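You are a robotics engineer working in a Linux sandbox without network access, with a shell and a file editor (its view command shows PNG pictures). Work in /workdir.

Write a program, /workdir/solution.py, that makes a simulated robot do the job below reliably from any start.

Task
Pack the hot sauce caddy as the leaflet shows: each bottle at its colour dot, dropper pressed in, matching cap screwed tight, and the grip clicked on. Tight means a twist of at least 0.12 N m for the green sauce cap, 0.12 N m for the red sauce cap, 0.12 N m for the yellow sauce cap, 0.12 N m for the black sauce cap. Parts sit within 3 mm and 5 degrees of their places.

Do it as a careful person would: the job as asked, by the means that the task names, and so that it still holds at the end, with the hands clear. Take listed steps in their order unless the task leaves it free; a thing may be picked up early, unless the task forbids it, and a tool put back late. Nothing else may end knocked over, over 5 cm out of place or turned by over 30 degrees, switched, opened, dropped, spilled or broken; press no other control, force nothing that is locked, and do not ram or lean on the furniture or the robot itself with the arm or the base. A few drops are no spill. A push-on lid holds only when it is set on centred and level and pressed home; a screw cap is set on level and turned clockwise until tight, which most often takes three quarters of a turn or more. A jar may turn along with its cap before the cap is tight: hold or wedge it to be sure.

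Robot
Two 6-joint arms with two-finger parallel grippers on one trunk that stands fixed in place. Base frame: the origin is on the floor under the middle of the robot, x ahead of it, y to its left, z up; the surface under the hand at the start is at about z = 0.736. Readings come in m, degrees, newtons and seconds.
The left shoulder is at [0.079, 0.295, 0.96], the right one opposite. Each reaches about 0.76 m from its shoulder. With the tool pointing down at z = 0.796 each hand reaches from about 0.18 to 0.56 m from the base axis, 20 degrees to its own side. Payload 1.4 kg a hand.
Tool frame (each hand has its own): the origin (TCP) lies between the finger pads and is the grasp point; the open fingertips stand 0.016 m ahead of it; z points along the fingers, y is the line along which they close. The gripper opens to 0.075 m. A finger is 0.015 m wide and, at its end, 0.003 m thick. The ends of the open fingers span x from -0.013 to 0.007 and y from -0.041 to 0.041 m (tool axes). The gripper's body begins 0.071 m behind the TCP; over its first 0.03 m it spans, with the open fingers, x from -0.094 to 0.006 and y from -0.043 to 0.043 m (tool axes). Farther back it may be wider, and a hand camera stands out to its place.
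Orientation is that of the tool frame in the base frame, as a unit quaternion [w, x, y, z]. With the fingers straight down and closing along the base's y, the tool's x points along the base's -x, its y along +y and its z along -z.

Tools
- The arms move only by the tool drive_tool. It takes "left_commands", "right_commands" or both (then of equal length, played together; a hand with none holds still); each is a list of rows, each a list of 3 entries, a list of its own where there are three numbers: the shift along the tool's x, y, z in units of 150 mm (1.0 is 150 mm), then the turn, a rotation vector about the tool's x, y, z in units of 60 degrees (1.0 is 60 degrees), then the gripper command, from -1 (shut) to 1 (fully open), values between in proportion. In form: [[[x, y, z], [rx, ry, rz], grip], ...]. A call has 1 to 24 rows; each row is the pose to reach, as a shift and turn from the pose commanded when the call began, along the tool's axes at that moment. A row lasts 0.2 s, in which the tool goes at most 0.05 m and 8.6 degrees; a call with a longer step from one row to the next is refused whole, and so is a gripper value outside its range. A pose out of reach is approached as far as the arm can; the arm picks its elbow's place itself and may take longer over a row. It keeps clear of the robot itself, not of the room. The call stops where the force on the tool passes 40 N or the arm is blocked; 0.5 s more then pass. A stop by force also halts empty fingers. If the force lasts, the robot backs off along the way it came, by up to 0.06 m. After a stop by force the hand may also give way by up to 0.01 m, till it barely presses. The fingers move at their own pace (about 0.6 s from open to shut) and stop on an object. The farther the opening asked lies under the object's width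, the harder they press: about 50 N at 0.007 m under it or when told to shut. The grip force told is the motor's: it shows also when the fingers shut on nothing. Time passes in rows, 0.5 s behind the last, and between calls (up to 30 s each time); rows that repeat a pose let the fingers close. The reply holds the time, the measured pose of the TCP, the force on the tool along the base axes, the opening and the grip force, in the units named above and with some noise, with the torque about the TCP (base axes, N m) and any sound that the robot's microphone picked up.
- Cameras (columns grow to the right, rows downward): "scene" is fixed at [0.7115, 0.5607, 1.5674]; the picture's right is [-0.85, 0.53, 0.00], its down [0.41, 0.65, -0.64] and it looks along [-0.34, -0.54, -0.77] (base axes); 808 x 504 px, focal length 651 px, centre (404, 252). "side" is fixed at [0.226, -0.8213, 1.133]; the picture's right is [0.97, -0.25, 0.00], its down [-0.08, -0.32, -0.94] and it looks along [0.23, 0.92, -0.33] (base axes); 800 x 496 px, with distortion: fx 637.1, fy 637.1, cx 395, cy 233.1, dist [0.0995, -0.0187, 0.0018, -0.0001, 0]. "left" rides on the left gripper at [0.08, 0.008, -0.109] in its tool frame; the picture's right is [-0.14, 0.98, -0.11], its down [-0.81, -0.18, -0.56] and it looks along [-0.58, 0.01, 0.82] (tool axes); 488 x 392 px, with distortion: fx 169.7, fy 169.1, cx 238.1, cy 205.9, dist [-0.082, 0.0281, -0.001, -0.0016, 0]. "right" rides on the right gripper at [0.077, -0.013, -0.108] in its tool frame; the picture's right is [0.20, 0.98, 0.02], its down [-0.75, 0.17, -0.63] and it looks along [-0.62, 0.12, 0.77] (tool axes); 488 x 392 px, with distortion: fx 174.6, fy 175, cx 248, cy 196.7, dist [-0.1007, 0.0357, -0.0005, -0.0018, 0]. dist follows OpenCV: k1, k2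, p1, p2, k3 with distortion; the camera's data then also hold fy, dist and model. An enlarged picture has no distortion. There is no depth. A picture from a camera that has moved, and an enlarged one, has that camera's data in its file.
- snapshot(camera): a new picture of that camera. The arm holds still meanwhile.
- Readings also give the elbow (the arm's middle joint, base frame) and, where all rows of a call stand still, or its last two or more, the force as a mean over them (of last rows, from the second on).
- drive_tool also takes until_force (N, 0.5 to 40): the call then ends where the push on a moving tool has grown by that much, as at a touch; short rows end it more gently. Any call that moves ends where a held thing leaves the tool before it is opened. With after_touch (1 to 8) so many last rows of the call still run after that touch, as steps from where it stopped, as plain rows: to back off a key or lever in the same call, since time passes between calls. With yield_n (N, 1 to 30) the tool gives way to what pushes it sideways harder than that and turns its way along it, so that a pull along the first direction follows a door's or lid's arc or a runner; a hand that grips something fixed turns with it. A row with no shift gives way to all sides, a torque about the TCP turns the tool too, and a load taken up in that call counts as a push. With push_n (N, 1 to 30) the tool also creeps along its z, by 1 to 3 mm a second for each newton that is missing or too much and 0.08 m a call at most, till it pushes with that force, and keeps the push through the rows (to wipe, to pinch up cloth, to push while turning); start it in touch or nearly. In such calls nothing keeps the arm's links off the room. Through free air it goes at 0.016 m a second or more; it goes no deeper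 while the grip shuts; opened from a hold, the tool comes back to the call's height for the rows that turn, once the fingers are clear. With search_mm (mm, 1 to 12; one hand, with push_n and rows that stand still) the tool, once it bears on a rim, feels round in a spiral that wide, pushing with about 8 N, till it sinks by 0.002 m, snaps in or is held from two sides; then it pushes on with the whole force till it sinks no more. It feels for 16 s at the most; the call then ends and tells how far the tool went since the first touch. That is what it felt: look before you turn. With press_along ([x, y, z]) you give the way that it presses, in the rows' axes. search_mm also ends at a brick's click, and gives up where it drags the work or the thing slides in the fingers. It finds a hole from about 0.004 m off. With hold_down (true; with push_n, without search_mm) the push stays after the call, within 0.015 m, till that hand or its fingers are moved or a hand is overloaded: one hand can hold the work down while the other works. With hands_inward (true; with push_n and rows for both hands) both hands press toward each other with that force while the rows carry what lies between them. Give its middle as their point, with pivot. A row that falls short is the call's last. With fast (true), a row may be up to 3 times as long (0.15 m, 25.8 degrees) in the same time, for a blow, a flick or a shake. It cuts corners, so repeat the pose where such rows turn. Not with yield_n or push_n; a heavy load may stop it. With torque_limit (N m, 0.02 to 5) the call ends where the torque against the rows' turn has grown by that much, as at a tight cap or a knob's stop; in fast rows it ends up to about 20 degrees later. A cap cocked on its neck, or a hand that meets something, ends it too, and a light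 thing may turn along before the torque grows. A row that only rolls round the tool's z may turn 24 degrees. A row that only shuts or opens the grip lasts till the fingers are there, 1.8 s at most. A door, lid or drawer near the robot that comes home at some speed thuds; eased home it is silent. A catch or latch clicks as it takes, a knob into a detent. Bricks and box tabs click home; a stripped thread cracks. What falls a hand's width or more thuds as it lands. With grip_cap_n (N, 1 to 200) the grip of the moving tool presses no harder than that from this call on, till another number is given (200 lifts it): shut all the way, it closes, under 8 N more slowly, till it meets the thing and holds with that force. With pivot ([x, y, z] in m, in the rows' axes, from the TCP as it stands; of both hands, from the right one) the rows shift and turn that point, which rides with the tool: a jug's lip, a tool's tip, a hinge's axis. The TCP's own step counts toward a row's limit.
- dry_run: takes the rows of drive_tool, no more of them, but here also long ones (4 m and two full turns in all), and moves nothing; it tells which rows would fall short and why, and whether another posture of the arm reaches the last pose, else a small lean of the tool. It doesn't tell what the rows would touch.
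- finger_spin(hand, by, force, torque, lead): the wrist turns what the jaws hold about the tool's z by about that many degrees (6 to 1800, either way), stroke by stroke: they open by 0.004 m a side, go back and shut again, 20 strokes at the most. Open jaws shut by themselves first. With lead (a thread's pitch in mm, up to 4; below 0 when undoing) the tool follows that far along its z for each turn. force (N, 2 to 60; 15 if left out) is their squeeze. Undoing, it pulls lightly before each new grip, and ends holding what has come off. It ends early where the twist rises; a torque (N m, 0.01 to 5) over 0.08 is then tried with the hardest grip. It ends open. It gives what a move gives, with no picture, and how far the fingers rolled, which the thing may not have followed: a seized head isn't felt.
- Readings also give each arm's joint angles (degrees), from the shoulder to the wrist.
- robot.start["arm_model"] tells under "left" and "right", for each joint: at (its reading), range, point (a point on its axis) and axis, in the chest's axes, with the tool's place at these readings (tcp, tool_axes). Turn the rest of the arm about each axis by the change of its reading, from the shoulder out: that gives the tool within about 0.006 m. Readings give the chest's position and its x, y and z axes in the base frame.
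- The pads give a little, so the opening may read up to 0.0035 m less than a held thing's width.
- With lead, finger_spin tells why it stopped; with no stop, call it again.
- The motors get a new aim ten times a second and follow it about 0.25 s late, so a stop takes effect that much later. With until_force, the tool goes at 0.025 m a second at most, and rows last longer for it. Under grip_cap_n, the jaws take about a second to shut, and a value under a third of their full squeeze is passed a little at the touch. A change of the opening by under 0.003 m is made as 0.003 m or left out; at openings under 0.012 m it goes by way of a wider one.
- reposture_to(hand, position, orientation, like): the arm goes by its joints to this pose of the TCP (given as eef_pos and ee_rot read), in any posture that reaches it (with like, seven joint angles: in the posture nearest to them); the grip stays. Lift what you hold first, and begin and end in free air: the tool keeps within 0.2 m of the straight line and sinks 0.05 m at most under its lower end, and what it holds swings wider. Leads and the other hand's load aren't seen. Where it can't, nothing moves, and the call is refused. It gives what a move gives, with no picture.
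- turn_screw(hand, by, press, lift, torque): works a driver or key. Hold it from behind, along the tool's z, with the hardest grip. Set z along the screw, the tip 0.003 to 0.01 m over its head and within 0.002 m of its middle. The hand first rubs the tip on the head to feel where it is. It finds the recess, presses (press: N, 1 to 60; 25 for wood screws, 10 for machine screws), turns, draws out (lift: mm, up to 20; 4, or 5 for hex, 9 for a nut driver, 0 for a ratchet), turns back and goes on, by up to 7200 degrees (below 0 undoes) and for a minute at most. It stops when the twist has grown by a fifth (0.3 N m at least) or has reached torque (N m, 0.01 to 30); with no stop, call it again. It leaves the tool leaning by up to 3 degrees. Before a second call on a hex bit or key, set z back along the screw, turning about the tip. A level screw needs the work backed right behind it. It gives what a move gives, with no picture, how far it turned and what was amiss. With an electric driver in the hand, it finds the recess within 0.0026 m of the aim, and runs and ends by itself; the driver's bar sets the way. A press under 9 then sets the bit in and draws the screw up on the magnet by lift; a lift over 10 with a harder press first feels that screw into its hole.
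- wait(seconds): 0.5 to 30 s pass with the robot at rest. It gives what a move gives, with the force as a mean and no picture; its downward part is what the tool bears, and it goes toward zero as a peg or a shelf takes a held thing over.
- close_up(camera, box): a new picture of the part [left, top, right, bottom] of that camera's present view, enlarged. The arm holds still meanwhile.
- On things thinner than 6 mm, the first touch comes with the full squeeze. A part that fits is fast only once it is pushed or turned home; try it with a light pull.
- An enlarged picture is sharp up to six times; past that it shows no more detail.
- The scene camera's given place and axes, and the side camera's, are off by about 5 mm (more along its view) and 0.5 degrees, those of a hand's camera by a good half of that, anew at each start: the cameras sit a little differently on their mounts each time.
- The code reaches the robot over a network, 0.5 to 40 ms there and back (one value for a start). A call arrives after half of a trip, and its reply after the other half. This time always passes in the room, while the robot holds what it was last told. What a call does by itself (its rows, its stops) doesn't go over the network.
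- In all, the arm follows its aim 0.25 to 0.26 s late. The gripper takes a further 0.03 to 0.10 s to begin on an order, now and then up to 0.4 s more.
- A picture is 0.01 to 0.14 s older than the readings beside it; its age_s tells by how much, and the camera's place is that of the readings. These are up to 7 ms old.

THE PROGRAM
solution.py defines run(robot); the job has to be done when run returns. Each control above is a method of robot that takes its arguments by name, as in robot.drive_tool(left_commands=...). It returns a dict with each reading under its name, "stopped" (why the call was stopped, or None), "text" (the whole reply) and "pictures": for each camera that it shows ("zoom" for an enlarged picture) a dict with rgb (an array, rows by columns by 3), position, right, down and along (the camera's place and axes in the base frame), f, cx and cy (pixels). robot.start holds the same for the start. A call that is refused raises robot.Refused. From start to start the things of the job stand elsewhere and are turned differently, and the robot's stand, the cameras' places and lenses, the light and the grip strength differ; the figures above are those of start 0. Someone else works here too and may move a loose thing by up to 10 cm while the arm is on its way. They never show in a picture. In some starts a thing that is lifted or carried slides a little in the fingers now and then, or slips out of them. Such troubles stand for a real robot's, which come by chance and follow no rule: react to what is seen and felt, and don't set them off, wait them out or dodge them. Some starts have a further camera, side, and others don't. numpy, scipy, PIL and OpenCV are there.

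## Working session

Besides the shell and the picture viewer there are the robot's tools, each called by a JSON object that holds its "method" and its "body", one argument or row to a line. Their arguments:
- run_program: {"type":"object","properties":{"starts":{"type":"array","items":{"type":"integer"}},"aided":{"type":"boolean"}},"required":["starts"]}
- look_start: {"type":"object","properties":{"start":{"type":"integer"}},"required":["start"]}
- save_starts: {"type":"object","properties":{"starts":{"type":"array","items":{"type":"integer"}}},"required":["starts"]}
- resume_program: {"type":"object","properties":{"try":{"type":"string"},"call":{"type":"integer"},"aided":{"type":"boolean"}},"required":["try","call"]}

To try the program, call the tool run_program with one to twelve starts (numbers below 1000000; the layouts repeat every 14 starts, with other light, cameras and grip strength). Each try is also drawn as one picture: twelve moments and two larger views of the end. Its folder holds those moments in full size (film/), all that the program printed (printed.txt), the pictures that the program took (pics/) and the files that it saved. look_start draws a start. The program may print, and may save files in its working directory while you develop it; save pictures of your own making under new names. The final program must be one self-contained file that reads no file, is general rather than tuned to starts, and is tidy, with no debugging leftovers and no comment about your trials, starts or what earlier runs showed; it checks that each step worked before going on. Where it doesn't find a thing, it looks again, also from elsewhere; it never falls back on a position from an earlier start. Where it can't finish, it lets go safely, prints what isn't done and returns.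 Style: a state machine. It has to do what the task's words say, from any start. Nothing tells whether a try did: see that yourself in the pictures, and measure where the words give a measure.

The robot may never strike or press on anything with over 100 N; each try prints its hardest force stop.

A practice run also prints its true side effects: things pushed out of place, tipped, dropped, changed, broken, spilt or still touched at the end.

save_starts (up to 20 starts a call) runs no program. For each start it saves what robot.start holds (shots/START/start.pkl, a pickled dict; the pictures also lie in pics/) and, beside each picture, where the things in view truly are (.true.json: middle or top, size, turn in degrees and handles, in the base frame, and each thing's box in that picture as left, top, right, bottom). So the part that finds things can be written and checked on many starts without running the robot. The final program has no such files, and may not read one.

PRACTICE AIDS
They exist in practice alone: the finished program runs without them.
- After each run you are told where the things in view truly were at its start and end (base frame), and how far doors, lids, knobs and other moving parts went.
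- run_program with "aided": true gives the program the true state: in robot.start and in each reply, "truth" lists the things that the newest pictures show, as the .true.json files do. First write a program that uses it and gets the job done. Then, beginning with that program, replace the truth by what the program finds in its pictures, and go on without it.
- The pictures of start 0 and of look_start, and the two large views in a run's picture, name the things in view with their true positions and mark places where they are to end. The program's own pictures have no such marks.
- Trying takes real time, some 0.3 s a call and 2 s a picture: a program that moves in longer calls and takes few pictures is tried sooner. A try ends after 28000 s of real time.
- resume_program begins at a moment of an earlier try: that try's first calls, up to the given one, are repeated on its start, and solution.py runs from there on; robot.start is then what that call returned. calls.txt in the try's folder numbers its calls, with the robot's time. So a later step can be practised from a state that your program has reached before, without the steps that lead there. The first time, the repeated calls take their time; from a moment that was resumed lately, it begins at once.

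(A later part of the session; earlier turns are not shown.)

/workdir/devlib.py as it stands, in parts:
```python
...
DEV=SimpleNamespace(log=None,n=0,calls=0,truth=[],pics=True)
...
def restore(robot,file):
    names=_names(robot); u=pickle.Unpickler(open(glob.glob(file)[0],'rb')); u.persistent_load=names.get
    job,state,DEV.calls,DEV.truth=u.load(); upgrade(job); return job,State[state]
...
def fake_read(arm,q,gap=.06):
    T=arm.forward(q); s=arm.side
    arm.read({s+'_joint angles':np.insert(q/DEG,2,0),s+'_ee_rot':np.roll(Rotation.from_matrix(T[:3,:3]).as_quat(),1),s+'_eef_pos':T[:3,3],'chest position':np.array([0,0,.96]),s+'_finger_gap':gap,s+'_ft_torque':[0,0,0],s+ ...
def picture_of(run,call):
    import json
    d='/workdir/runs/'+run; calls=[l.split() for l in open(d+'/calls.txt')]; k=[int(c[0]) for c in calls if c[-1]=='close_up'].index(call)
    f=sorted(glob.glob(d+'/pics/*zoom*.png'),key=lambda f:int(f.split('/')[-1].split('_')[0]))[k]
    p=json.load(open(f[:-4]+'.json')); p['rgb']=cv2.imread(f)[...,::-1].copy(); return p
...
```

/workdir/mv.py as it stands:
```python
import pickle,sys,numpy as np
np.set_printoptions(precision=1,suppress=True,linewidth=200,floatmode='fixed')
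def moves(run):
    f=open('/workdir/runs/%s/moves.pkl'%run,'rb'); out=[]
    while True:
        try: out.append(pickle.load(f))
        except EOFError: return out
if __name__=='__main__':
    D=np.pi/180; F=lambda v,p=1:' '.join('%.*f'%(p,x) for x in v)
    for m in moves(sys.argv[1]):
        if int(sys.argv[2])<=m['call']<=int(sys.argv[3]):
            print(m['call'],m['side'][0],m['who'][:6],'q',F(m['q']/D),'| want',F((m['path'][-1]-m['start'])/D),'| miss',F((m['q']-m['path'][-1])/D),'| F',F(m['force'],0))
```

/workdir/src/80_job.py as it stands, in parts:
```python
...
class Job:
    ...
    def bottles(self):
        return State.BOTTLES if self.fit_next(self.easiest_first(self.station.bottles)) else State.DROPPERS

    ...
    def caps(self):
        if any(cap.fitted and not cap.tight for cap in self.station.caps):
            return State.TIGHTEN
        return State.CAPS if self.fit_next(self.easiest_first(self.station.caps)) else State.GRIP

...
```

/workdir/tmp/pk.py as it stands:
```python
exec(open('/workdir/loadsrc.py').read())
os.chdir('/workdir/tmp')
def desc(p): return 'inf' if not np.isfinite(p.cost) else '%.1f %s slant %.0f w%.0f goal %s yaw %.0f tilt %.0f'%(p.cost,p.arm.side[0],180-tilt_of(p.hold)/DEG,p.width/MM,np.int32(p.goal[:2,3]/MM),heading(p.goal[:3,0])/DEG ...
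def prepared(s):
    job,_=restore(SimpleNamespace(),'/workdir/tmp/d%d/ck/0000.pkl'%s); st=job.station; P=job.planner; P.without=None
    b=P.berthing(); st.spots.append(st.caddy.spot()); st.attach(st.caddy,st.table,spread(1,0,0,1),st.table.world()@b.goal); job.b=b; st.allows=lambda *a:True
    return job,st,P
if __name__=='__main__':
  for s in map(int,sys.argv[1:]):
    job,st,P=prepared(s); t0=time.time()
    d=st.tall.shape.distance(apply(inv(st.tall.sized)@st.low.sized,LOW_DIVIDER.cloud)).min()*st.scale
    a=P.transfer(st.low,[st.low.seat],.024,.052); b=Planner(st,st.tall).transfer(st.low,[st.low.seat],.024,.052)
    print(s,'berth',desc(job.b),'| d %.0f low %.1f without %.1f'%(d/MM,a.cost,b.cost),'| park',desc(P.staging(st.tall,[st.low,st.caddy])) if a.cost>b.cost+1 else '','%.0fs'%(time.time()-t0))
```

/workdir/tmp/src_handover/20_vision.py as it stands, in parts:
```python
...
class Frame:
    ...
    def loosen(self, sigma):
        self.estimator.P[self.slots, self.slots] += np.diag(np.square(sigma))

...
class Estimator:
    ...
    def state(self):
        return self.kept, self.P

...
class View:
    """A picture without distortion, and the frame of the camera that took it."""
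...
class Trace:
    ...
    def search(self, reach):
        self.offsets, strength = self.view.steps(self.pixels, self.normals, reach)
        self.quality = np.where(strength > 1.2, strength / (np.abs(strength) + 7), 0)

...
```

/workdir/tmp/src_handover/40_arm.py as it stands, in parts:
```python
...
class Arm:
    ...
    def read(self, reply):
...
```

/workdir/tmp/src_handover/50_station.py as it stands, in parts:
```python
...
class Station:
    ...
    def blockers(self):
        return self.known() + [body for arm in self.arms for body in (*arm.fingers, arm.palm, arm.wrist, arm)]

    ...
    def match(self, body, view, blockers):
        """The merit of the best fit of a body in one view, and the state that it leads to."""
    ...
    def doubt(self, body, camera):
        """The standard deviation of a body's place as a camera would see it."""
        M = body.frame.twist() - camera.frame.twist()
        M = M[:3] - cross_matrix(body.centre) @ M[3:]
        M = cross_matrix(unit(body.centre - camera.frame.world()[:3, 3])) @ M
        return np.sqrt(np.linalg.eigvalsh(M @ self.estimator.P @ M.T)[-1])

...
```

View /workdir/tmp/a.png

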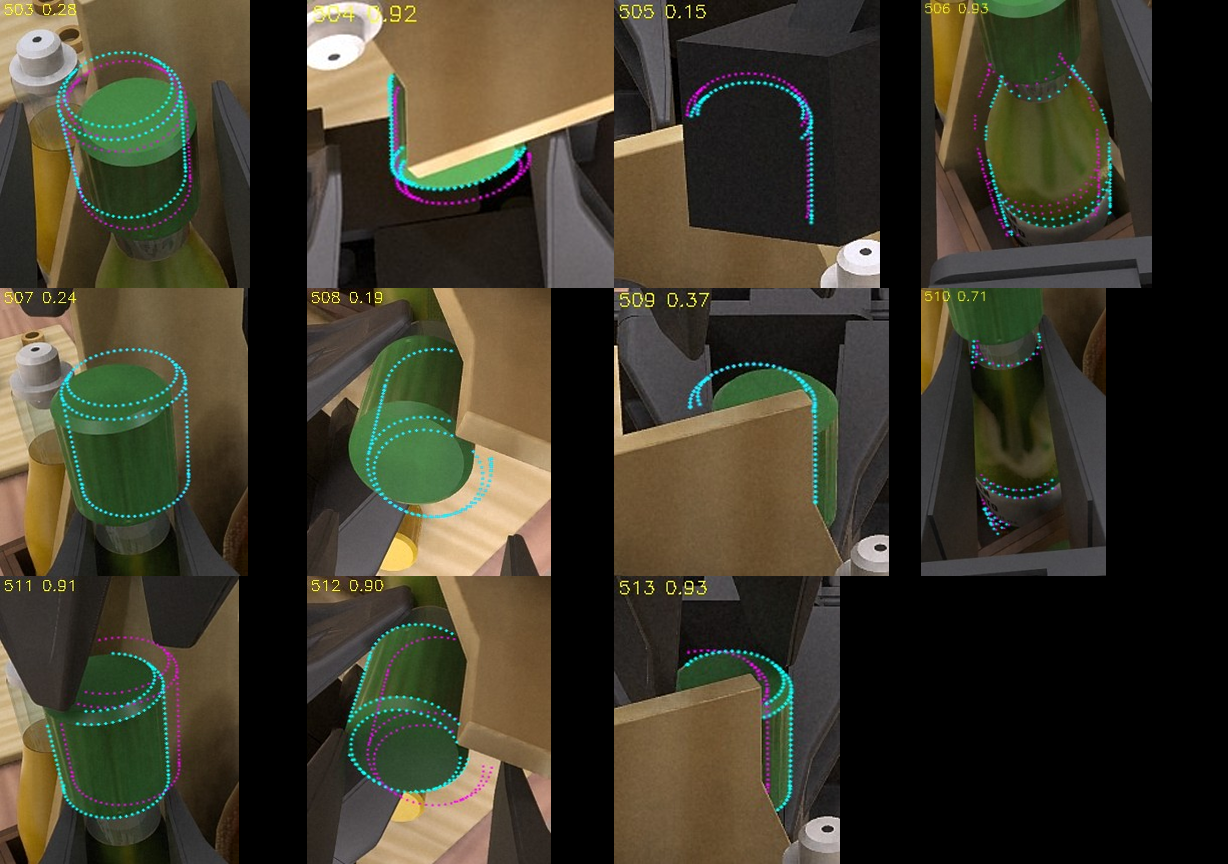

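```bash
cd /workdir && grep -n "TROUBLE\|LOST" runs/041_start{15,17,19,20,21,24,26,27}/log.txt | sed 's/runs.041_//;s/log.txt//' | cut -c1-110 | awk '!s[substr($0,1,8) $4 $5 $6 $7 $8 $9]++'; sed -n 1,200p devlib.py
```

```text
start15/:422:[921] TROUBLE DROPPERS the dropper isn't where it was
start15/:586:[1366] TROUBLE BOTTLES the hand doesn't get to the red bottle
start15/:934:[2318] TROUBLE CAPS the black cap isn't where it was
start15/:1044:[2569] TROUBLE CAPS the black cap isn't in sight
start17/:160:[278] TROUBLE BOTTLES the black bottle isn't where it was
start17/:244:[460] TROUBLE BOTTLES the left arm was stopped: stopped in row 5 (left hand): the held thing left
start17/:249:[468] LOST red bottle
start17/:664:[1425] TROUBLE TIGHTEN the hand doesn't get to the black cap
start19/:257:[476] TROUBLE BOTTLES the hand doesn't get to the red bottle
start19/:566:[1121] TROUBLE TIGHTEN something holds the right hand back
start24/:330:[701] TROUBLE DROPPERS the dropper doesn't enter its seat
start24/:338:[715] TROUBLE DROPPERS the dropper can't be set down as it is held
start24/:418:[871] TROUBLE DROPPERS no hand can move the dropper
start24/:587:[1267] TROUBLE DROPPERS the dropper has been tried too often
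start27/:717:[1494] TROUBLE CAPS the black cap isn't where it was
start27/:741:[1560] TROUBLE CAPS the black cap isn't in sight
start27/:809:[1812] TROUBLE CAPS the black cap doesn't enter its seat
# dev helpers executed after the sources
import sys,time,pickle,traceback
np.set_printoptions(precision=1,suppress=True,linewidth=200,floatmode='fixed')
DEV=SimpleNamespace(log=None,n=0,calls=0,truth=[],pics=True)
def debug(*a):
    if DEV.log is None: DEV.log=open('log.txt','w')
    print('[%d]'%DEV.calls,*a,file=DEV.log,flush=True)
def debug_fit(st,body,first,traces):
    e=st.estimator; x=e.x; out=[]; sur=e.surprise if traces else 0
    for t0 in first:
        view=t0.view; DEV.n+=1; cam=([k for k,c in st.cameras.items() if c.frame is view.frame] or['?'])[0]
        rel=lambda:apply(inv(view.frame.world()),[body.centre])[0]; e.x=e.kept; a=rel(); e.x=x; d=norm(rel()-a)
        ok=[t for t in traces if t.view is view]; f=ok[0] if ok else Trace(view,body,st.blockers())
        if not ok:
            f.merit=0
            if len(f.ids): f.search(4); f.equations(1.3)
        out.append('#%d %s %s%.2f/%.1f d%.1f'%(DEV.n,cam[:2],'' if ok else '!',f.merit,t0.share,d/MM))
        if not DEV.pics: continue
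        im=view.rgb.copy()
        for t,c in((t0,(255,0,255)),(f,(0,255,255))):
            for p in t.pixels: cv2.circle(im,tuple((p*16).astype(int)),8 if t is t0 else 14,c,-1,cv2.LINE_AA,4)
        lo=np.maximum(t0.pixels.min(0)-60,0).astype(int); hi=(t0.pixels.max(0)+60).astype(int); im=im[lo[1]:hi[1],lo[0]:hi[0]].copy()
        cv2.putText(im,'%d %.2f'%(DEV.n,f.merit),(3,14),0,.5,(255,255,0),1)
        os.makedirs('fits',exist_ok=True); cv2.imwrite('fits/%04d.jpg'%DEV.n,im[...,::-1],[1,90])
    debug('  fit',body if isinstance(body,Part) else 'other','x2 %.0f'%sur,' '.join(out))
class Spy:
    def __init__(s,robot): s.r=robot; s.start=robot.start; s.Refused=robot.Refused
    def __getattr__(s,n):
        def f(**k):
            r=getattr(s.r,n)(**k); DEV.calls+=1; DEV.last=r; DEV.time=r.get('time',getattr(DEV,'time',0))
            if r.get('truth'):
                new={t['name'] for t in r['truth']}; DEV.truth=r['truth']+[t for t in DEV.truth if t['name'] not in new]
            if r.get('stopped'): debug('STOPPED',r['stopped'])
            for l in r['text'].split('\n'):
                if n not in('close_up','snapshot') and 'joints allow' not in l and not l.startswith(('time','left_e','right_e','left_f','right_f','left_g','right_g','left_j','right_j','left_m','right_m','chest','truth')): debug('TEXT',l[:300])
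            return r
        return f
def true_pose(t,kind,scale):
    R=rot(2,t['yaw']*DEG)@rot(1,t['tilt']*DEG)
    return pose(R,t['centre']-R@(kind.shape.centre*scale))
def seed(st,truth,noise=3):
    scale=[t for t in truth if t['name']=='tall divider'][0]['size'][2]/.176; dr=iter(st.droppers)
    for t in truth:
        n=t['name']; w=n.split()
        p={'sauce caddy':st.caddy,'low divider':st.low,'tall divider':st.tall,'caddy grip':st.grip}.get(n) or (next(dr) if n=='dropper insert' else st.bottles[w[0]] if w[-1]=='bottle' else st.caps[w[0]] if w[-1]=='cap' else None)
        if p: st.attach(p,st.table,spread(noise,noise if p is not st.caddy else 0,.2,noise),true_pose(t,p.kind,scale)); p.found=True
        if p is st.caddy: st.table.T[2,3]=t['foot_top_z'][0]; p.frame.T[2,3]=0
    return scale
def show(p): T=p.pose; return '%s %s yaw %.1f tilt %.1f'%(p,p.centre/MM,heading(T[:3,0])/DEG,tilt_of(T)/DEG)
def versus(st,p):
    c=[t for t in DEV.truth if t['name'].split()[-1] in (p.kind.name.split()[-1],'insert' if p.kind is DROPPER else '')]
    if not c: return show(p)
    t=min(c,key=lambda t:norm(t['centre']-p.centre)); return show(p)+' | true %s yaw %s tilt %s'%(np.array(t['centre'])/MM,t['yaw'],t['tilt'])
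def offline(s):
    import dev_util
    st=Station(SimpleNamespace(start=dev_util.load(s))); DEV.truth=dev_util.truth(s); st.estimator.size=seed(st,DEV.truth); return st
def debug_move(a,start,path,sense,shy,free):
    with open('moves.pkl','ab') as f: pickle.dump(dict(call=DEV.calls,side=a.side,start=start,path=np.array(path),sense=sense,shy=shy,free=free,q=a.q,aim=a.aim,push=a.push,extra=a.extra,lead=a.lead(a.q,sense),held=str(a.held),force=a.force,torque=a.torque,who=sys._getframe(2).f_code.co_name),f)
def offset(part):
    E=inv(part.seat)@part.pose; return '%s t%s'%(E[:3,3]/MM,E[:2,2]/DEG)+('' if part.kind.round else ' y%.1f'%((heading(E[:3,0])/DEG+90)%180-90))
def _names(robot):
    d={n:v for n,v in globals().items() if isinstance(v,(type,Kind)) and n!='SimpleNamespace'}; d.update({n+'.shape':v.shape for n,v in list(d.items()) if isinstance(v,Kind)}); d['robot']=robot; return d
def checkpoint(job,state):
    ids={id(v):n for n,v in _names(job.robot).items()}; os.makedirs('ck',exist_ok=True)
    with open('ck/%04d.pkl'%DEV.calls,'wb') as f:
        p=pickle.Pickler(f); p.persistent_id=lambda o:ids.get(id(o)); p.dump((job,state.name,DEV.calls,DEV.truth))
    _libc.malloc_trim(0); import resource
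    if DEV.calls!=getattr(DEV,'ck',-1) or state.name in('DONE','GIVE_UP'): debug('STATE',state.name,'t %.0f cpu %.0f mb %d'%(getattr(DEV,'time',0),time.process_time(),resource.getrusage(0).ru_maxrss//1000))
    DEV.ck=DEV.calls
def restore(robot,file):
    names=_names(robot); u=pickle.Unpickler(open(glob.glob(file)[0],'rb')); u.persistent_load=names.get
    job,state,DEV.calls,DEV.truth=u.load(); upgrade(job); return job,State[state]
def dev_run(robot,hook=None):
    robot=Spy(robot); DEV.start=int(os.getcwd().split('start')[-1].split('_')[0])
    if str(DEV.start) in open('/workdir/noside.txt').read().split(): robot.start.get('pictures',{}).pop('side',None)
    try:
        if robot.start.get('time',1)>0:
            job,state=restore(robot,open('/workdir/resume.txt').read().strip()); job.station.call('wait',seconds=.5)
        else: job,state=Job(robot),State.SURVEY
        if hook: hook(job)
        job.run(state)
    except Exception: debug(traceback.format_exc()); print(traceback.format_exc()[-150:])
def resume(robot,file,make=lambda r:Station(r)):
    file=glob.glob('/workdir/runs/'+file+'.pkl')[0]; d=pickle.load(open(file,'rb')); now=robot.start
    robot.start=d.get('start') or pickle.load(open('/workdir/shots/%s/start.pkl'%file.split('start')[1].split('/')[0],'rb'))
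    made=make(robot); st=getattr(made,'station',made); e=st.estimator; m=e.members; e.P=np.pad(d['P'],(0,len(e.x)-len(d['P']))); e.size=d['size']
    for f,s in zip(m[:m.index(st.table)+1],d['members']):
        if isinstance(f,Frame): f.parent=None if s['parent'] is None else m[s['parent']]; f.T=s['T']
        else: f.__dict__.update(s); f.held=None if s['held'] is None else st.parts[s['held']]
    for a in st.arms: a.read(now)
    DEV.more=d['more']; return made
def assembled(st,x,y,yaw,capz=124):
    s=st.scale*MM; c=st.caddy.frame; z=np.zeros(6); c.place(st.table,pose(rot(2,yaw*DEG),(x,y,0)),z)
    st.low.frame.place(c,pose(rot(2,np.pi/2),(0,0,FLOOR*s)),z); st.tall.frame.place(c,pose(p=(0,0,FLOOR*s)),z)
    for col,cell,d in zip(COLOURS,CELLS,st.droppers):
        b=st.bottles[col].frame; b.place(c,pose(p=np.array([*cell,1])*(DOT_X,DOT_Y,FLOOR)*s),z); d.frame.place(b,pose(p=132.5*s*UP),z); st.caps[col].frame.place(b,pose(p=capz*s*UP),z)
def replay(s,k=0,st=None,make=lambda r:Station(r)):
    d=sorted(glob.glob('/workdir/runs/*_start%d/survey0.pkl'%s))[-1].rsplit('/',1)[0]; S=pickle.load(open(d+'/survey%d.pkl'%k,'rb')); cache={}; made=None
    if st is None: made=resume(SimpleNamespace(start=S['last']),d.split('/')[-1]+'/aside%d'%k,make); st=getattr(made,'station',made)
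    else:
        for a in st.arms: a.read(S['last'])
    def close_up(camera,box):
        c=st.cameras[camera]; zoom=c.size[0]/(box[2]-box[0]); f=c.f*zoom; hi=bool(f>1.15*S['panos'][camera,False]['f'] and (camera,True) in S['panos']); p=S['panos'][camera,hi]; DEV.calls+=1
        if (camera,hi) not in cache: cache[camera,hi]=cv2.imread(d+'/pano%d_%s_%d.jpg'%(k,camera,hi))[...,::-1].copy()
        m=((np.array(box[:2])+box[2:])/2-c.centre)/c.f; u=m
        for _ in range(9): r2=min(u@u,3); u=m/(1+c.bulge[0]*r2+c.bulge[1]*r2**2)
        cen=c.size/2-u*f; g=f/p['f']; sh=cen-.5-g*(np.array([p['cx'],p['cy']])-.5)
        if abs(g-1)<.03: g=1.; f=p['f']; sh=np.round(cen-np.array([p['cx'],p['cy']])); cen=sh+[p['cx'],p['cy']]
        return {'pictures':{'zoom':dict(rgb=cv2.warpAffine(cache[camera,hi],np.column_stack([g*np.eye(2),sh]),c.size.tolist()),f=f,cx=cen[0],cy=cen[1])}}
    for n,c in st.cameras.items(): c.panorama=lambda pts,n=n,c=c:View(dict(S['panos'][n,False],rgb=cv2.imread(d+'/pano%d_%s_0.jpg'%(k,n))[...,::-1]),c.frame)
    st.robot.close_up=close_up; DEV.truth=S['truth']; return made or st

import ctypes,fcntl
_libc=ctypes.CDLL('libc.so.6')
_survey=Job.survey
def _locked(job):
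    f=None
    while not f and any(not p.found and p.kind.grasps for p in job.station.parts):
        for k in range(3):
            g=open('/tmp/slot%d'%k,'w')
            try: fcntl.flock(g,fcntl.LOCK_EX|fcntl.LOCK_NB); f=g; break
            except OSError: g.close()
        else: import select; select.select([],[],[],2)
    try: return _survey(job)
    finally: _libc.malloc_trim(0); f and f.close()
Job.survey=_locked
def fake_read(arm,q,gap=.06):
    T=arm.forward(q); s=arm.side
    arm.read({s+'_joint angles':np.insert(q/DEG,2,0),s+'_ee_rot':np.roll(Rotation.from_matrix(T[:3,:3]).as_quat(),1),s+'_eef_pos':T[:3,3],'chest position':np.array([0,0,.96]),s+'_finger_gap':gap,s+'_ft_torque':[0,0,0],s+'_force':[0,0,0]})
def picture_of(run,call):
    import json
    d='/workdir/runs/'+run; calls=[l.split() for l in open(d+'/calls.txt')]; k=[int(c[0]) for c in calls if c[-1]=='close_up'].index(call)
    f=sorted(glob.glob(d+'/pics/*zoom*.png'),key=lambda f:int(f.split('/')[-1].split('_')[0]))[k]
    p=json.load(open(f[:-4]+'.json')); p['rgb']=cv2.imread(f)[...,::-1].copy(); return p
def upgrade(job):
    st=job.station
    if not hasattr(st,'trunk'):
        st.trunk=Body(trunk_shape(),Frame(st.estimator)); st.mishaps=[]
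    job.planner.without=None
    for p in st.parts: p.__dict__.setdefault('misses',0)
def topview(st,mark=None,label=''):
    im=np.full((330,560,3),255,np.uint8); px=lambda p:np.int32(np.column_stack([(.4-p[:,1])*700,(.75-p[:,0])*700]))
    for p in sorted(st.known(),key=lambda p:(p is mark,bool(p.kind.grasps))):
        h=cv2.convexHull(px(apply(p.sized,p.shape.vertices))); cv2.polylines(im,[h],True,(255,0,0) if p is mark else (0,0,0),1+(p is mark))
        if p.kind is PARTS_BOARD:
            for q in px(apply(p.sized,p.shape.points)): cv2.circle(im,tuple(q),0,(0,120,0))
    cv2.putText(im,label,(3,14),0,.5,(0,0,255),1); return im
```

```bash
cd /workdir && ./L 041_start17 1385 1425 200 -f | tail -22; python mv.py 041_start17 1400 1425 | cut -c1-150; echo; grep -n "TROUBLE" runs/041_start17/log.txt | cut -c1-100;  ./L 041_start19 1080 1121 200 -f | tail -16; python mv.py 041_start19 1100 1121| cut -c1-150
```

```text
[1386] stroke [0.0 0.0 -2.1] t[-0.1 -0.0] force 20 twist 0.05 idle 0.03 gap 26.0 [3.0 2.6 8.1] true [424.0 81.0 878.0] yaw -44.0 tilt 0 true [424.0 81.0 807.0] yaw -93.0 tilt 0
[1392] fit black cap x2 1 #504 le 0.98/1.0 d0.4 #505 ri 0.89/0.6 d0.3 #506 sc 0.75/0.8 d0.4
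[1399] stroke [0.0 0.0 -2.4] t[-0.1 -0.0] force 20 twist 0.03 idle 0.03 gap 26.2 [2.8 3.2 8.2] true [424.0 81.0 877.0] yaw -84.0 tilt 0 true [424.0 81.0 807.0] yaw -93.0 tilt 0
[1405] fit black cap x2 1 #507 le 0.96/0.9 d0.3 #508 ri 0.89/0.6 d0.4 #509 sc 0.81/0.8 d0.3
[1411] stroke [0.0 0.0 -2.7] t[-0.1 -0.0] force 20 twist 0.03 idle 0.03 gap 26.0 [2.7 2.5 8.2] true [424.0 81.0 877.0] yaw -123.0 tilt 0 true [424.0 81.0 807.0] yaw -93.0 tilt 0
[1417] fit black cap x2 1 #510 le 0.96/0.9 d0.3 #511 ri 0.89/0.6 d0.3 #512 sc 0.77/0.8 d0.3
[1422] regain right [0.0 0.2 -0.4 0.2 0.0 -0.0]
[1425] TROUBLE TIGHTEN the hand doesn't get to the black cap
[1425] STATE RECOVER t 1308 cpu 77 mb 460
1400 r screw q 45.5 54.0 45.5 61.2 87.9 -6.6 | want 0.0 0.0 0.0 0.0 0.0 0.0 | miss -0.1 0.2 -0.4 0.1 -0.1 -0.0 | F -1 -2 1
1402 r screw q 43.9 61.2 31.9 74.1 74.7 -45.9 | want -1.7 7.4 -14.5 13.2 -13.3 -39.6 | miss 0.1 -0.3 1.0 -0.4 0.1 0.4 | F -4 -3 -1
1406 r settle q 44.0 61.0 31.4 74.1 74.9 -46.4 | want 0.0 0.0 -0.4 0.0 0.3 -0.4 | miss 0.0 -0.2 0.0 -0.0 -0.0 -0.1 | F 2 2 1
1407 r settle q 44.1 61.3 31.0 74.4 74.9 -46.5 | want 0.0 0.2 0.0 0.0 0.0 -0.1 | miss 0.1 0.1 -0.5 0.3 -0.0 -0.1 | F -2 -2 0
1408 r settle q 44.1 61.7 30.8 74.5 74.9 -46.4 | want 0.0 0.1 0.0 0.0 0.0 0.2 | miss 0.0 0.3 -0.2 0.1 -0.0 -0.1 | F -3 -2 0
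1409 r settle q 44.0 61.3 30.9 74.4 74.9 -45.7 | want 0.0 -0.3 0.0 0.0 0.2 0.4 | miss -0.1 -0.1 0.1 -0.0 -0.1 0.3 | F 4 3 0
1411 r screw q 45.6 54.2 45.3 61.5 88.0 -6.6 | want 1.6 -7.4 14.6 -13.3 13.2 39.4 | miss 0.0 0.1 0.1 0.3 -0.1 -0.3 | F 3 2 8
1412 r screw q 45.5 54.2 45.2 61.5 87.9 -6.5 | want 0.0 0.0 0.0 0.0 0.0 0.0 | miss -0.1 -0.0 -0.1 0.0 -0.1 0.1 | F 1 1 4
1414 r screw q 44.0 61.7 30.5 74.9 74.6 -46.0 | want -1.6 7.3 -14.2 12.9 -13.4 -39.8 | miss 0.1 0.3 -0.5 0.5 0.1 0.3 | F -5 -3 -1
1418 r settle q 44.1 61.8 29.7 75.0 75.0 -46.3 | want 0.0 0.0 0.0 -0.3 0.5 -0.1 | miss 0.1 0.1 -0.8 0.4 -0.1 -0.1 | F -3 -3 -1
1419 r settle q 44.0 61.8 29.6 74.9 74.9 -46.4 | want 0.0 0.0 0.5 -0.2 0.0 -0.1 | miss -0.0 0.0 -0.6 0.1 -0.1 -0.0 | F 1 2 2
1420 r settle q 44.0 61.6 31.0 74.6 74.9 -46.5 | want 0.0 0.0 0.6 0.0 0.0 -0.2 | miss -0.0 -0.2 0.8 -0.3 0.0 0.1 | F 3 1 2
1421 r settle q 44.0 61.5 31.4 73.8 74.9 -46.1 | want 0.0 0.0 -0.4 0.0 0.0 0.2 | miss 0.0 -0.1 0.8 -0.8 0.0 0.2 | F 4 2 0
1423 r settle q 44.1 61.7 30.9 74.1 74.9 -46.1 | want 0.0 -0.4 0.0 0.2 0.0 -0.3 | miss 0.0 0.3 -0.1 -0.1 -0.0 0.3 | F 2 1 -0
1424 r settle q 44.1 61.6 31.0 74.3 74.9 -46.6 | want 0.0 -0.3 0.0 0.3 0.0 -0.3 | miss 0.0 0.2 0.1 -0.2 -0.0 -0.2 | F 1 1 0
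1425 r settle q 44.1 61.8 29.2 75.6 74.9 -46.5 | want 0.0 -0.3 0.0 0.1 0.0 0.3 | miss -0.0 0.4 -1.8 1.2 0.0 -0.1 | F 1 0 -0

160:[278] TROUBLE BOTTLES the black bottle isn't where it was
244:[460] TROUBLE BOTTLES the left arm was stopped: stopped in row 5 (left hand): the held thing lef
664:[1425] TROUBLE TIGHTEN the hand doesn't get to the black cap
820:[1854] TROUBLE TIGHTEN the hand doesn't get to the yellow cap
[1083] stroke [0.0 0.0 -1.8] t[-0.1 -0.0] force 20 twist 0.04 idle 0.03 gap 28.6 [-3.4 -3.2 5.6] true [419.0 34.0 901.0] yaw -132.0 tilt 0 true [419.0 34.0 826.0] yaw 168.0 tilt 0
[1089] fit black cap x2 13 #444 le 0.90/0.7 d0.8 #445 ri 0.94/1.0 d1.7 #446 sc !0.30/0.8 d0.8
[1093] stroke [0.0 0.0 -2.5] t[-0.1 -0.0] force 20 twist 0.02 idle 0.03 gap 28.6 [-1.8 -1.8 6.4] true [419.0 34.0 900.0] yaw 159.0 tilt 0 true [419.0 34.0 826.0] yaw 168.0 tilt 0
[1099] fit black cap x2 11 #447 le 0.92/0.7 d0.7 #448 ri 0.92/1.0 d1.6 #449 sc !0.21/0.8 d0.7
[1108] stroke [0.0 0.0 -3.2] t[-0.1 -0.0] force 20 twist 0.03 idle 0.03 gap 28.6 [-2.6 -3.0 5.4] true [419.0 33.0 899.0] yaw 88.0 tilt 0 true [419.0 33.0 826.0] yaw 168.0 tilt 0
[1114] fit black cap x2 9 #450 le 0.89/0.7 d0.6 #451 ri 0.92/1.0 d1.6 #452 sc !0.24/0.8 d0.6
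[1119] regain right [-0.0 -0.0 0.0 0.0 0.0 -0.0]
[1121] TROUBLE TIGHTEN something holds the right hand back
[1121] STATE RECOVER t 997 cpu 78 mb 467
1100 r settle q 44.6 49.6 44.8 73.1 77.0 -59.7 | want 0.0 0.0 0.4 0.0 0.5 -0.2 | miss -0.1 0.2 -0.9 0.7 -0.1 -0.1 | F -0 -0 -0
1101 r settle q 44.5 49.7 44.8 73.1 77.0 -59.9 | want 0.0 0.3 0.0 0.0 0.1 -0.3 | miss -0.1 -0.2 -0.0 -0.0 -0.1 0.1 | F -1 -1 1
1102 r settle q 44.5 49.6 45.0 72.9 77.0 -60.0 | want 0.0 0.2 0.0 0.0 0.1 -0.1 | miss -0.0 -0.2 0.2 -0.2 -0.1 0.0 | F -0 -0 1
1103 r settle q 44.5 50.1 45.0 72.9 77.0 -60.0 | want 0.0 0.2 0.0 0.0 0.1 0.2 | miss -0.0 0.3 0.0 -0.0 -0.1 -0.2 | F -4 -4 -1
1104 r settle q 44.5 49.9 44.1 73.0 77.4 -59.7 | want 0.0 -0.3 0.0 0.0 0.1 0.3 | miss 0.0 0.2 -0.9 0.1 0.2 0.0 | F -1 -2 -1
1105 r settle q 44.4 49.8 45.5 72.2 76.9 -59.3 | want -0.1 -0.4 1.3 -0.4 -0.5 0.3 | miss -0.1 0.3 0.0 -0.4 0.0 0.1 | F 5 4 1
1106 r settle q 44.5 49.7 45.5 72.4 76.8 -59.4 | want 0.0 -0.3 0.0 0.3 -0.2 -0.2 | miss 0.1 0.2 0.0 -0.1 0.1 0.1 | F 1 2 -0
1108 r screw q 44.3 47.4 51.3 63.4 91.2 9.3 | want 0.0 -3.6 6.2 -9.7 14.7 68.9 | miss -0.2 1.2 -0.4 0.7 -0.4 -0.2 | F -3 -3 5
1109 r screw q 44.4 47.8 50.0 64.3 91.2 9.2 | want 0.0 0.0 0.0 0.0 0.0 0.0 | miss 0.1 0.4 -1.3 0.9 0.0 -0.1 | F -4 -4 -0
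1111 r screw q 44.7 49.9 44.4 73.4 76.8 -59.2 | want 0.3 1.7 -4.2 8.4 -14.4 -68.7 | miss -0.0 0.3 -1.1 0.6 -0.0 0.3 | F -4 -3 -1
1115 r settle q 44.7 50.4 44.3 73.4 77.1 -59.7 | want 0.0 0.3 0.0 0.0 0.3 -0.7 | miss -0.0 0.2 -0.1 0.0 0.0 0.2 | F 0 -0 -0
1116 r settle q 44.7 50.2 43.8 73.6 77.2 -59.7 | want 0.0 -0.3 0.0 0.0 0.0 -0.1 | miss -0.0 0.0 -0.5 0.2 0.1 0.0 | F 0 -0 -2
1117 r settle q 44.7 51.0 42.3 75.0 77.1 -59.5 | want 0.0 0.3 0.0 0.2 -0.2 0.2 | miss -0.1 0.5 -1.5 1.2 0.1 0.0 | F -3 -4 -2
1118 r settle q 44.6 51.0 42.2 75.1 77.0 -59.5 | want 0.0 0.0 0.6 -0.6 -0.1 0.0 | miss -0.0 -0.0 -0.7 0.7 0.1 -0.0 | F -3 -3 -1
1120 r settle q 44.7 51.0 42.2 75.0 77.0 -59.5 | want 0.0 0.0 0.7 -0.7 -0.1 0.0 | miss 0.1 -0.0 -0.7 0.5 0.0 0.0 | F 2 1 2
1121 r settle q 44.7 50.9 44.6 73.2 77.0 -59.3 | want 0.0 0.0 0.7 -0.6 0.0 0.1 | miss 0.0 -0.1 1.7 -1.2 0.0 0.0 | F 3 3 0
```

```bash
cd /workdir && cat loadsrc.py; sed -n 1,25p tmp/why.py; sed -n '1148,1172p' runs/041_start22/calls.txt | tr '\n' ';'; python mv.py 041_start22 1150 1166 | cut -c1-150; ./L 041_start22 1150 1166 200 -f | grep -c .; grep "^\[115[3-5]\]" runs/041_start22/log.txt
```

```text
import glob
for _f in sorted(glob.glob('/workdir/src/*.py'))+['/workdir/devlib.py']: exec(compile(open(_f).read(),_f,'exec'))
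import sys; A=sys.argv[1:]; sys.argv=sys.argv[:1]
exec(open('/workdir/tmp/pk.py').read())
def load(run,call):
    f=[f for f in sorted(glob.glob('/workdir/runs/%s/ck/*'%run)) if int(f[-8:-4])<=call][-1]
    job,_=restore(SimpleNamespace(),f); job.station.allows=lambda *a:True; return job,job.station,job.planner
def why(st,P,p,grasps=None):
  for a in st.arms:
    for g in grasps or p.kind.grasps:
        T=p.pose@p.kind.turns@g.tool(p.scale); q=a.rough_solve(np.stack([T,lifted(T,p.kind.rise)])); s=a.slack(q).min(0); op=min(g.width*p.scale+TAKING_GAP,WIDEST)
        if s.max()<-6*DEG or T[0,2,2]>0: continue
        rows=[]
        for k in np.flatnonzero(s>-6*DEG):
            pts=a.hand_cloud(q[:,k],op); loc=apply(inv(T[k]),pts[0]); m=np.interp(norm(loc[:,::2]),(.02,.07),(0,.004)); best=(9,)
            for o in P.obstacles(a,[p])+[None]:
                d=((o.shape.distance(apply(inv(o.sized),pts.reshape(-1,3))).reshape(2,-1) if o else pts[...,2]-st.level)-m).min(0)
                best=min(best,(d.min(),str(o)[:12],tuple(np.int32(loc[d.argmin()]/MM).tolist())))
            rows.append((min(s[k]/DEG,best[0]/MM),s[k]/DEG,best,q[0,k]/DEG))
        r=max(rows,key=lambda r:r[0]); print(a.side[0],'w%.0f sl%.0f slack %.1f room %.1f'%(g.width/MM,g.slant/DEG,r[1],r[2][0]/MM),*r[2][1:],np.int32(r[3]))
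if __name__=='__main__' and A:
    job,st,P=load(A[0],int(A[1])); p=[p for p in st.parts if str(p).endswith(A[2]) and not p.fitted][0]; print(versus(st,p),'level',st.level,'scale',st.scale); print(show(st.boards[0]),show(st.leaflet),st.arms[1].slide@st.arms[1].errors/MM,st.arms[1].errors[:6]/DEG)
    why(st,P,p,p.kind.grasps[:10])
    cv2.imwrite('a.png',topview(st,p))
1148 992.5 s close_up;1149 992.5 s close_up;1150 992.9 s dry_run;1151 992.9 s dry_run;1152 993.0 s dry_run;1153 997.2 s drive_tool;1154 1002.9 s drive_tool;1155 1005.2 s drive_tool;1156 1005.2 s close_up;1157 1005.3 s close_up;1158 1005.3 s close_up;1159 1005.6 s close_up;1160 1007.2 s drive_tool;1161 1009.0 s drive_tool;1162 1010.2 s drive_tool;1163 1011.7 s drive_tool;1164 1016.9 s drive_tool;1165 1016.9 s close_up;1166 1017.0 s close_up;1167 1017.0 s close_up;1168 1017.2 s close_up;1169 1017.2 s close_up;1170 1018.6 s drive_tool;1171 1019.6 s drive_tool;1172 1021.3 s drive_tool;1153 r travel q -7.5 -4.4 77.8 71.3 76.2 -32.3 | want -45.6 -37.4 10.1 10.9 -7.0 -9.7 | miss -0.3 -0.1 -0.1 0.1 -0.2 -0.2 | F 2 0 2
1155 l travel q 18.7 69.2 59.1 85.4 10.1 60.1 | want 26.6 67.4 -36.2 22.8 -63.2 86.7 | miss -0.1 0.6 -0.7 -0.3 -0.2 -0.6 | F -4 -0 1
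1160 l glide q 18.8 71.6 60.7 83.3 10.7 60.8 | want 0.0 1.6 1.2 -2.5 0.7 1.0 | miss -0.0 0.8 0.4 0.4 -0.1 -0.3 | F -2 0 1
1161 l glide q 18.7 75.2 57.5 82.8 10.7 60.4 | want 0.0 2.8 -1.5 -2.8 0.1 0.3 | miss -0.1 0.9 -1.7 2.3 -0.1 -0.7 | F -4 -0 2
1162 l settle q 18.6 75.1 57.7 82.5 11.0 59.6 | want 0.0 0.0 0.0 0.0 0.4 -0.6 | miss -0.1 -0.1 0.1 -0.3 -0.2 -0.2 | F -4 1 1
1164 r travel q 40.1 41.8 54.1 77.5 78.6 -66.8 | want 47.6 46.3 -23.9 6.3 2.6 -34.6 | miss 0.0 -0.1 0.2 -0.0 -0.2 0.2 | F -4 -3 -2
7
[1153] route left cost 0.82 [30.0  8.3] 53 [ 0 18  1]
```

```bash
cd /workdir && cat tmp/pk.py | head -8; cat > tmp/rp.py <<'E'
import os; os.chdir('/workdir/tmp'); exec(open('/workdir/loadsrc.py').read())
DEV.log=sys.stdout; DEV.pics=False
def moves(run):
    f=open('/workdir/runs/%s/moves.pkl'%run,'rb'); out=[]
    try:
        while 1: out.append(pickle.load(f))
    except EOFError: return out
def load(run,call):
    f=[f for f in sorted(glob.glob('/workdir/runs/%s/ck/*'%run)) if int(f[-8:-4])<=call][-1]
    job,_=restore(SimpleNamespace(),f); st=job.station; st.allows=lambda *a:True
    for m in moves(run):
        if int(f[-8:-4])<m['call']<=call: a=st.arms[m['side']=='right']; fake_read(a,m['q'],a.gap)
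    return job,st
if __name__=='__main__':
    run='041_start22'; job,st=load(run,1155); fake_read(st.arms[0],st.arms[0].q,.044)
    V=[View(picture_of(run,c),st.cameras[n].frame) for c,n in zip((1156,1157,1158),('left','right','scene'))]
    b=st.bottles[0]; cap=st.caps[0]; b.frame.loosen(b.play); e=st.estimator
    print([st.doubt(cap,c)/MM for c in st.cameras.values()])
    for a in st.arms: print(a.errors[:6]/DEG,a.errors[6:9]/MM,a.errors[9:]/DEG,'\n  sd',np.sqrt(np.diag(e.P)[a.slots])/DEG)
    s0=e.state()
    for order in((0,1),(1,0)):
        for k in order:
            m,s=st.match(cap,V[k],st.blockers()); x=s[0]-s0[0]; print(k,'%.3f'%m,'chi2 %.1f'%(x@np.linalg.pinv(s0[1],1e-14)@x),x[b.frame.slots]*1e3)
            if m>GOOD_FIT: e.restore(s); print('  doubts',np.array([st.doubt(cap,c)/MM for c in st.cameras.values()]))
        e.restore(s0)
E
python tmp/rp.py
```

```text
exec(open('/workdir/loadsrc.py').read())
os.chdir('/workdir/tmp')
def desc(p): return 'inf' if not np.isfinite(p.cost) else '%.1f %s slant %.0f w%.0f goal %s yaw %.0f tilt %.0f'%(p.cost,p.arm.side[0],180-tilt_of(p.hold)/DEG,p.width/MM,np.int32(p.goal[:2,3]/MM),heading(p.goal[:3,0])/DEG,tilt_of(p.goal)/DEG)
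def prepared(s):
    job,_=restore(SimpleNamespace(),'/workdir/tmp/d%d/ck/0000.pkl'%s); st=job.station; P=job.planner; P.without=None
    b=P.berthing(); st.spots.append(st.caddy.spot()); st.attach(st.caddy,st.table,spread(1,0,0,1),st.table.world()@b.goal); job.b=b; st.allows=lambda *a:True
    return job,st,P
if __name__=='__main__':
[np.float64(1.6405709606666594), np.float64(1.8260317445569283), np.float64(1.5481318233783414)]
[-0.4 -1.1  0.2  0.3  0.9 -5.2] [ 1.9  3.7 -1.0] [ 2.7  0.3  4.4 54.8 -0.0 -0.0 -0.0  0.0 -0.0  0.0] 
  sd [0.1 0.2 0.2 0.1 0.1 0.2 0.1 0.0 0.2 0.3 0.6 1.6 9.4 0.0 0.0 0.0 0.1 0.1 0.1]
[-0.0 -0.4  0.3 -0.4 -1.0  2.5] [ 3.1  1.6 -0.5] [ 2.1  0.8  4.5  0.3  0.0  0.0  0.0  0.0 -0.0  0.0] 
  sd [0.1 0.1 0.1 0.1 0.0 0.1 0.0 0.0 0.2 0.2 0.3 0.8 3.8 0.0 0.0 0.0 0.1 0.1 0.1]
0 0.630 chi2 11.6 [-0.0  2.8 -0.1 -1.9 -0.1  0.0]
1 0.889 chi2 11.0 [-0.8 -3.2 -0.1  1.8  0.6  0.0]
  doubts [1.1 0.1 0.8]
1 0.889 chi2 11.0 [-0.8 -3.2 -0.1  1.8  0.6  0.0]
  doubts [1.1 0.1 0.8]
0 0.391 chi2 24.6 [-2.0 -0.5 -0.1  1.1  0.9  0.0]
```

```bash
cd /workdir && cat > tmp/fs.py <<'E'
import re,glob,sys,collections,numpy as np
pat=sys.argv[1]; bad=[]; X=[]; n=collections.Counter(); nb=collections.Counter()
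for f in sorted(glob.glob('/workdir/runs/%s/log.txt'%pat)):
    for l in open(f):
        m=re.match(r'\[(\d+)\]   fit (.*) x2 (\d+) (.*)',l)
        if not m: continue
        X.append(int(m[3]))
        for v in re.finditer(r'#(\d+) (\w\w) (!?)(-?[\d.]+)/([\d.]+) d([\d.]+)',m[4]):
            k=m[2].split()[-1],v[2]
            if float(v[5])>=.7:
                n[k]+=1
                if v[3] and float(v[4])<.5:
                    nb[k]+=1
                    if v[2] in('le','ri'): bad.append((f.split('/')[-2][4:],m[1],m[2],m[3],m[4]))
print(len(X),np.percentile(X,[50,75,90,97,99]))
print({k:(nb[k],n[k]) for k in sorted(n)})
seen=set()
for b in bad:
    if b[:2] not in seen and re.search(r' \d\.\d\d/',b[4]): print(*b)
    seen.add(b[:2])
E
python tmp/fs.py '041_*' | cut -c1-1000 | head -70
```

```text
3367 [ 3.  7. 13. 26. 37.]
{('bottle', 'le'): (2, 277), ('bottle', 'ri'): (4, 228), ('bottle', 'sc'): (0, 180), ('bottle', 'si'): (1, 86), ('caddy', 'le'): (0, 92), ('caddy', 'ri'): (1, 82), ('caddy', 'sc'): (0, 113), ('caddy', 'si'): (0, 125), ('cap', 'le'): (32, 695), ('cap', 'ri'): (23, 589), ('cap', 'sc'): (36, 468), ('cap', 'si'): (6, 247), ('divider', 'le'): (0, 98), ('divider', 'ri'): (2, 84), ('divider', 'sc'): (1, 68), ('divider', 'si'): (1, 51), ('dropper', 'le'): (4, 170), ('dropper', 'ri'): (7, 211), ('dropper', 'sc'): (2, 161), ('dropper', 'si'): (4, 89), ('grip', 'le'): (0, 51), ('grip', 'ri'): (2, 100), ('grip', 'sc'): (0, 94), ('grip', 'si'): (0, 36), ('other', 'le'): (0, 10), ('other', 'ri'): (0, 10)}
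start15 2340 grip 0 #1050 ri !0.34/0.9 d0.1 #1051 sc 0.98/1.0 d0.1 #1052 si 0.97/1.0 d0.1
start15 2523 caddy 11 #1145 le 0.89/0.3 d3.8 #1146 ri !0.32/0.7 d0.1 #1147 sc 0.94/0.6 d0.1 #1148 si 0.86/0.6 d0.1
start15 2526 grip 0 #1149 ri !0.19/0.9 d0.1 #1150 sc 0.98/1.0 d0.1 #1151 si 0.98/1.0 d0.1
start19 769 red bottle 0 #326 ri !0.47/0.9 d0.4 #327 sc 0.91/0.6 d0.4
start19 773 dropper 0 #329 ri !0.28/1.0 d0.0 #330 sc 0.96/0.9 d0.0
start19 1003 black cap 15 #421 le 0.80/1.0 d1.3 #422 ri !0.19/0.9 d0.6 #423 sc 0.91/0.8 d0.6
start19 1023 black cap 2 #426 le 0.86/0.7 d0.5 #427 ri !0.25/0.8 d0.6 #428 sc 0.70/0.8 d0.6
start19 1481 red cap 1 #612 le 0.81/0.3 d1.4 #613 ri !0.21/1.0 d0.9 #614 sc !0.27/1.0 d0.9
start19 1490 red cap 18 #616 le 0.96/0.8 d4.0 #617 ri !0.33/1.0 d2.1 #618 sc 0.86/0.9 d2.4
start19 1807 yellow cap 3 #729 le !0.22/1.0 d2.8 #730 ri 0.97/1.0 d2.8 #731 sc !0.18/0.7 d2.8
start19 1825 yellow cap 29 #734 le !0.32/1.0 d1.7 #735 ri 0.79/1.0 d3.9 #736 sc 0.87/0.6 d1.7
start19 2152 green cap 9 #874 le 0.95/0.6 d2.0 #875 ri !0.34/1.0 d1.4 #876 sc 0.99/1.0 d1.3
start19 2162 green cap 13 #878 le 0.83/0.8 d2.3 #879 ri !0.37/1.0 d0.6 #880 sc 0.98/1.0 d0.6
start19 2179 green cap 3 #882 le 0.92/0.7 d1.6 #883 ri !0.45/1.0 d1.2 #884 sc 0.94/0.7 d1.2
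start19 2188 green cap 1 #885 le 0.94/0.7 d1.0 #886 ri !0.42/1.0 d0.8 #887 sc 0.95/0.7 d0.8
start19 2197 green cap 1 #888 le 0.91/0.7 d0.7 #889 ri !0.45/1.0 d0.5 #890 sc 0.95/0.7 d0.5
start19 2206 green cap 1 #891 le 0.93/0.7 d0.9 #892 ri !0.38/1.0 d0.7 #893 sc 0.94/0.7 d0.7
start19 2215 green cap 2 #894 le 0.94/0.7 d1.0 #895 ri !0.42/1.0 d0.8 #896 sc 0.93/0.6 d0.8
start19 2228 green cap 1 #897 le 0.93/0.7 d0.6 #898 ri !0.42/1.0 d0.5 #899 sc 0.95/0.6 d0.5
start19 2236 green cap 1 #900 le 0.92/0.7 d0.8 #901 ri !0.37/1.0 d0.7 #902 sc 0.94/0.7 d0.7
start19 2245 green cap 1 #903 le 0.94/0.7 d0.8 #904 ri !0.37/1.0 d0.7 #905 sc 0.91/0.6 d0.7
start19 2253 green cap 1 #906 le 0.90/0.7 d0.8 #907 ri !0.36/1.0 d0.6 #908 sc 0.93/0.6 d0.6
start22 1158 green cap 11 #503 le !0.28/1.0 d3.5 #504 ri 0.92/0.5 d5.3 #505 sc !0.15/0.5 d3.5
start24 215 tall divider 5 #111 le 0.93/0.7 d3.3 #112 ri !0.26/0.8 d0.8 #113 sc 0.84/0.5 d0.9 #114 si 0.77/0.8 d0.6
start24 639 yellow bottle 1 #341 ri !0.26/0.7 d0.3 #342 sc 0.90/0.6 d0.3
start24 816 black bottle 8 #377 le 0.88/0.2 d0.5 #378 ri !0.43/0.9 d0.4 #379 sc 0.92/0.6 d0.5 #380 si 0.89/0.3 d0.4
start26 52 red bottle 2 #11 le !0.28/1.0 d3.6 #12 ri 0.96/1.0 d3.5 #13 sc 0.96/1.0 d2.6 #14 si 0.95/1.0 d3.0
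start26 56 yellow bottle 1 #15 le !0.25/1.0 d0.7 #16 ri 0.93/0.6 d0.6 #17 sc 0.93/0.6 d0.6 #18 si 0.93/0.7 d0.7
start27 37 green bottle 1 #6 le 0.95/0.9 d0.9 #7 ri !0.35/0.8 d1.0 #8 sc 0.86/1.0 d1.4
start27 1620 black cap 0 #613 le !0.36/1.0 d1.1 #614 ri 0.84/0.8 d1.1 #615 sc 0.78/0.9 d1.1
start27 1625 black cap 2 #616 le !0.28/1.0 d0.1 #617 ri 0.84/0.6 d0.1 #618 sc 0.83/0.6 d0.1
start27 1632 black cap 3 #619 le !0.41/0.9 d1.3 #620 ri 0.87/0.7 d1.2 #621 sc 0.81/0.6 d1.4
```

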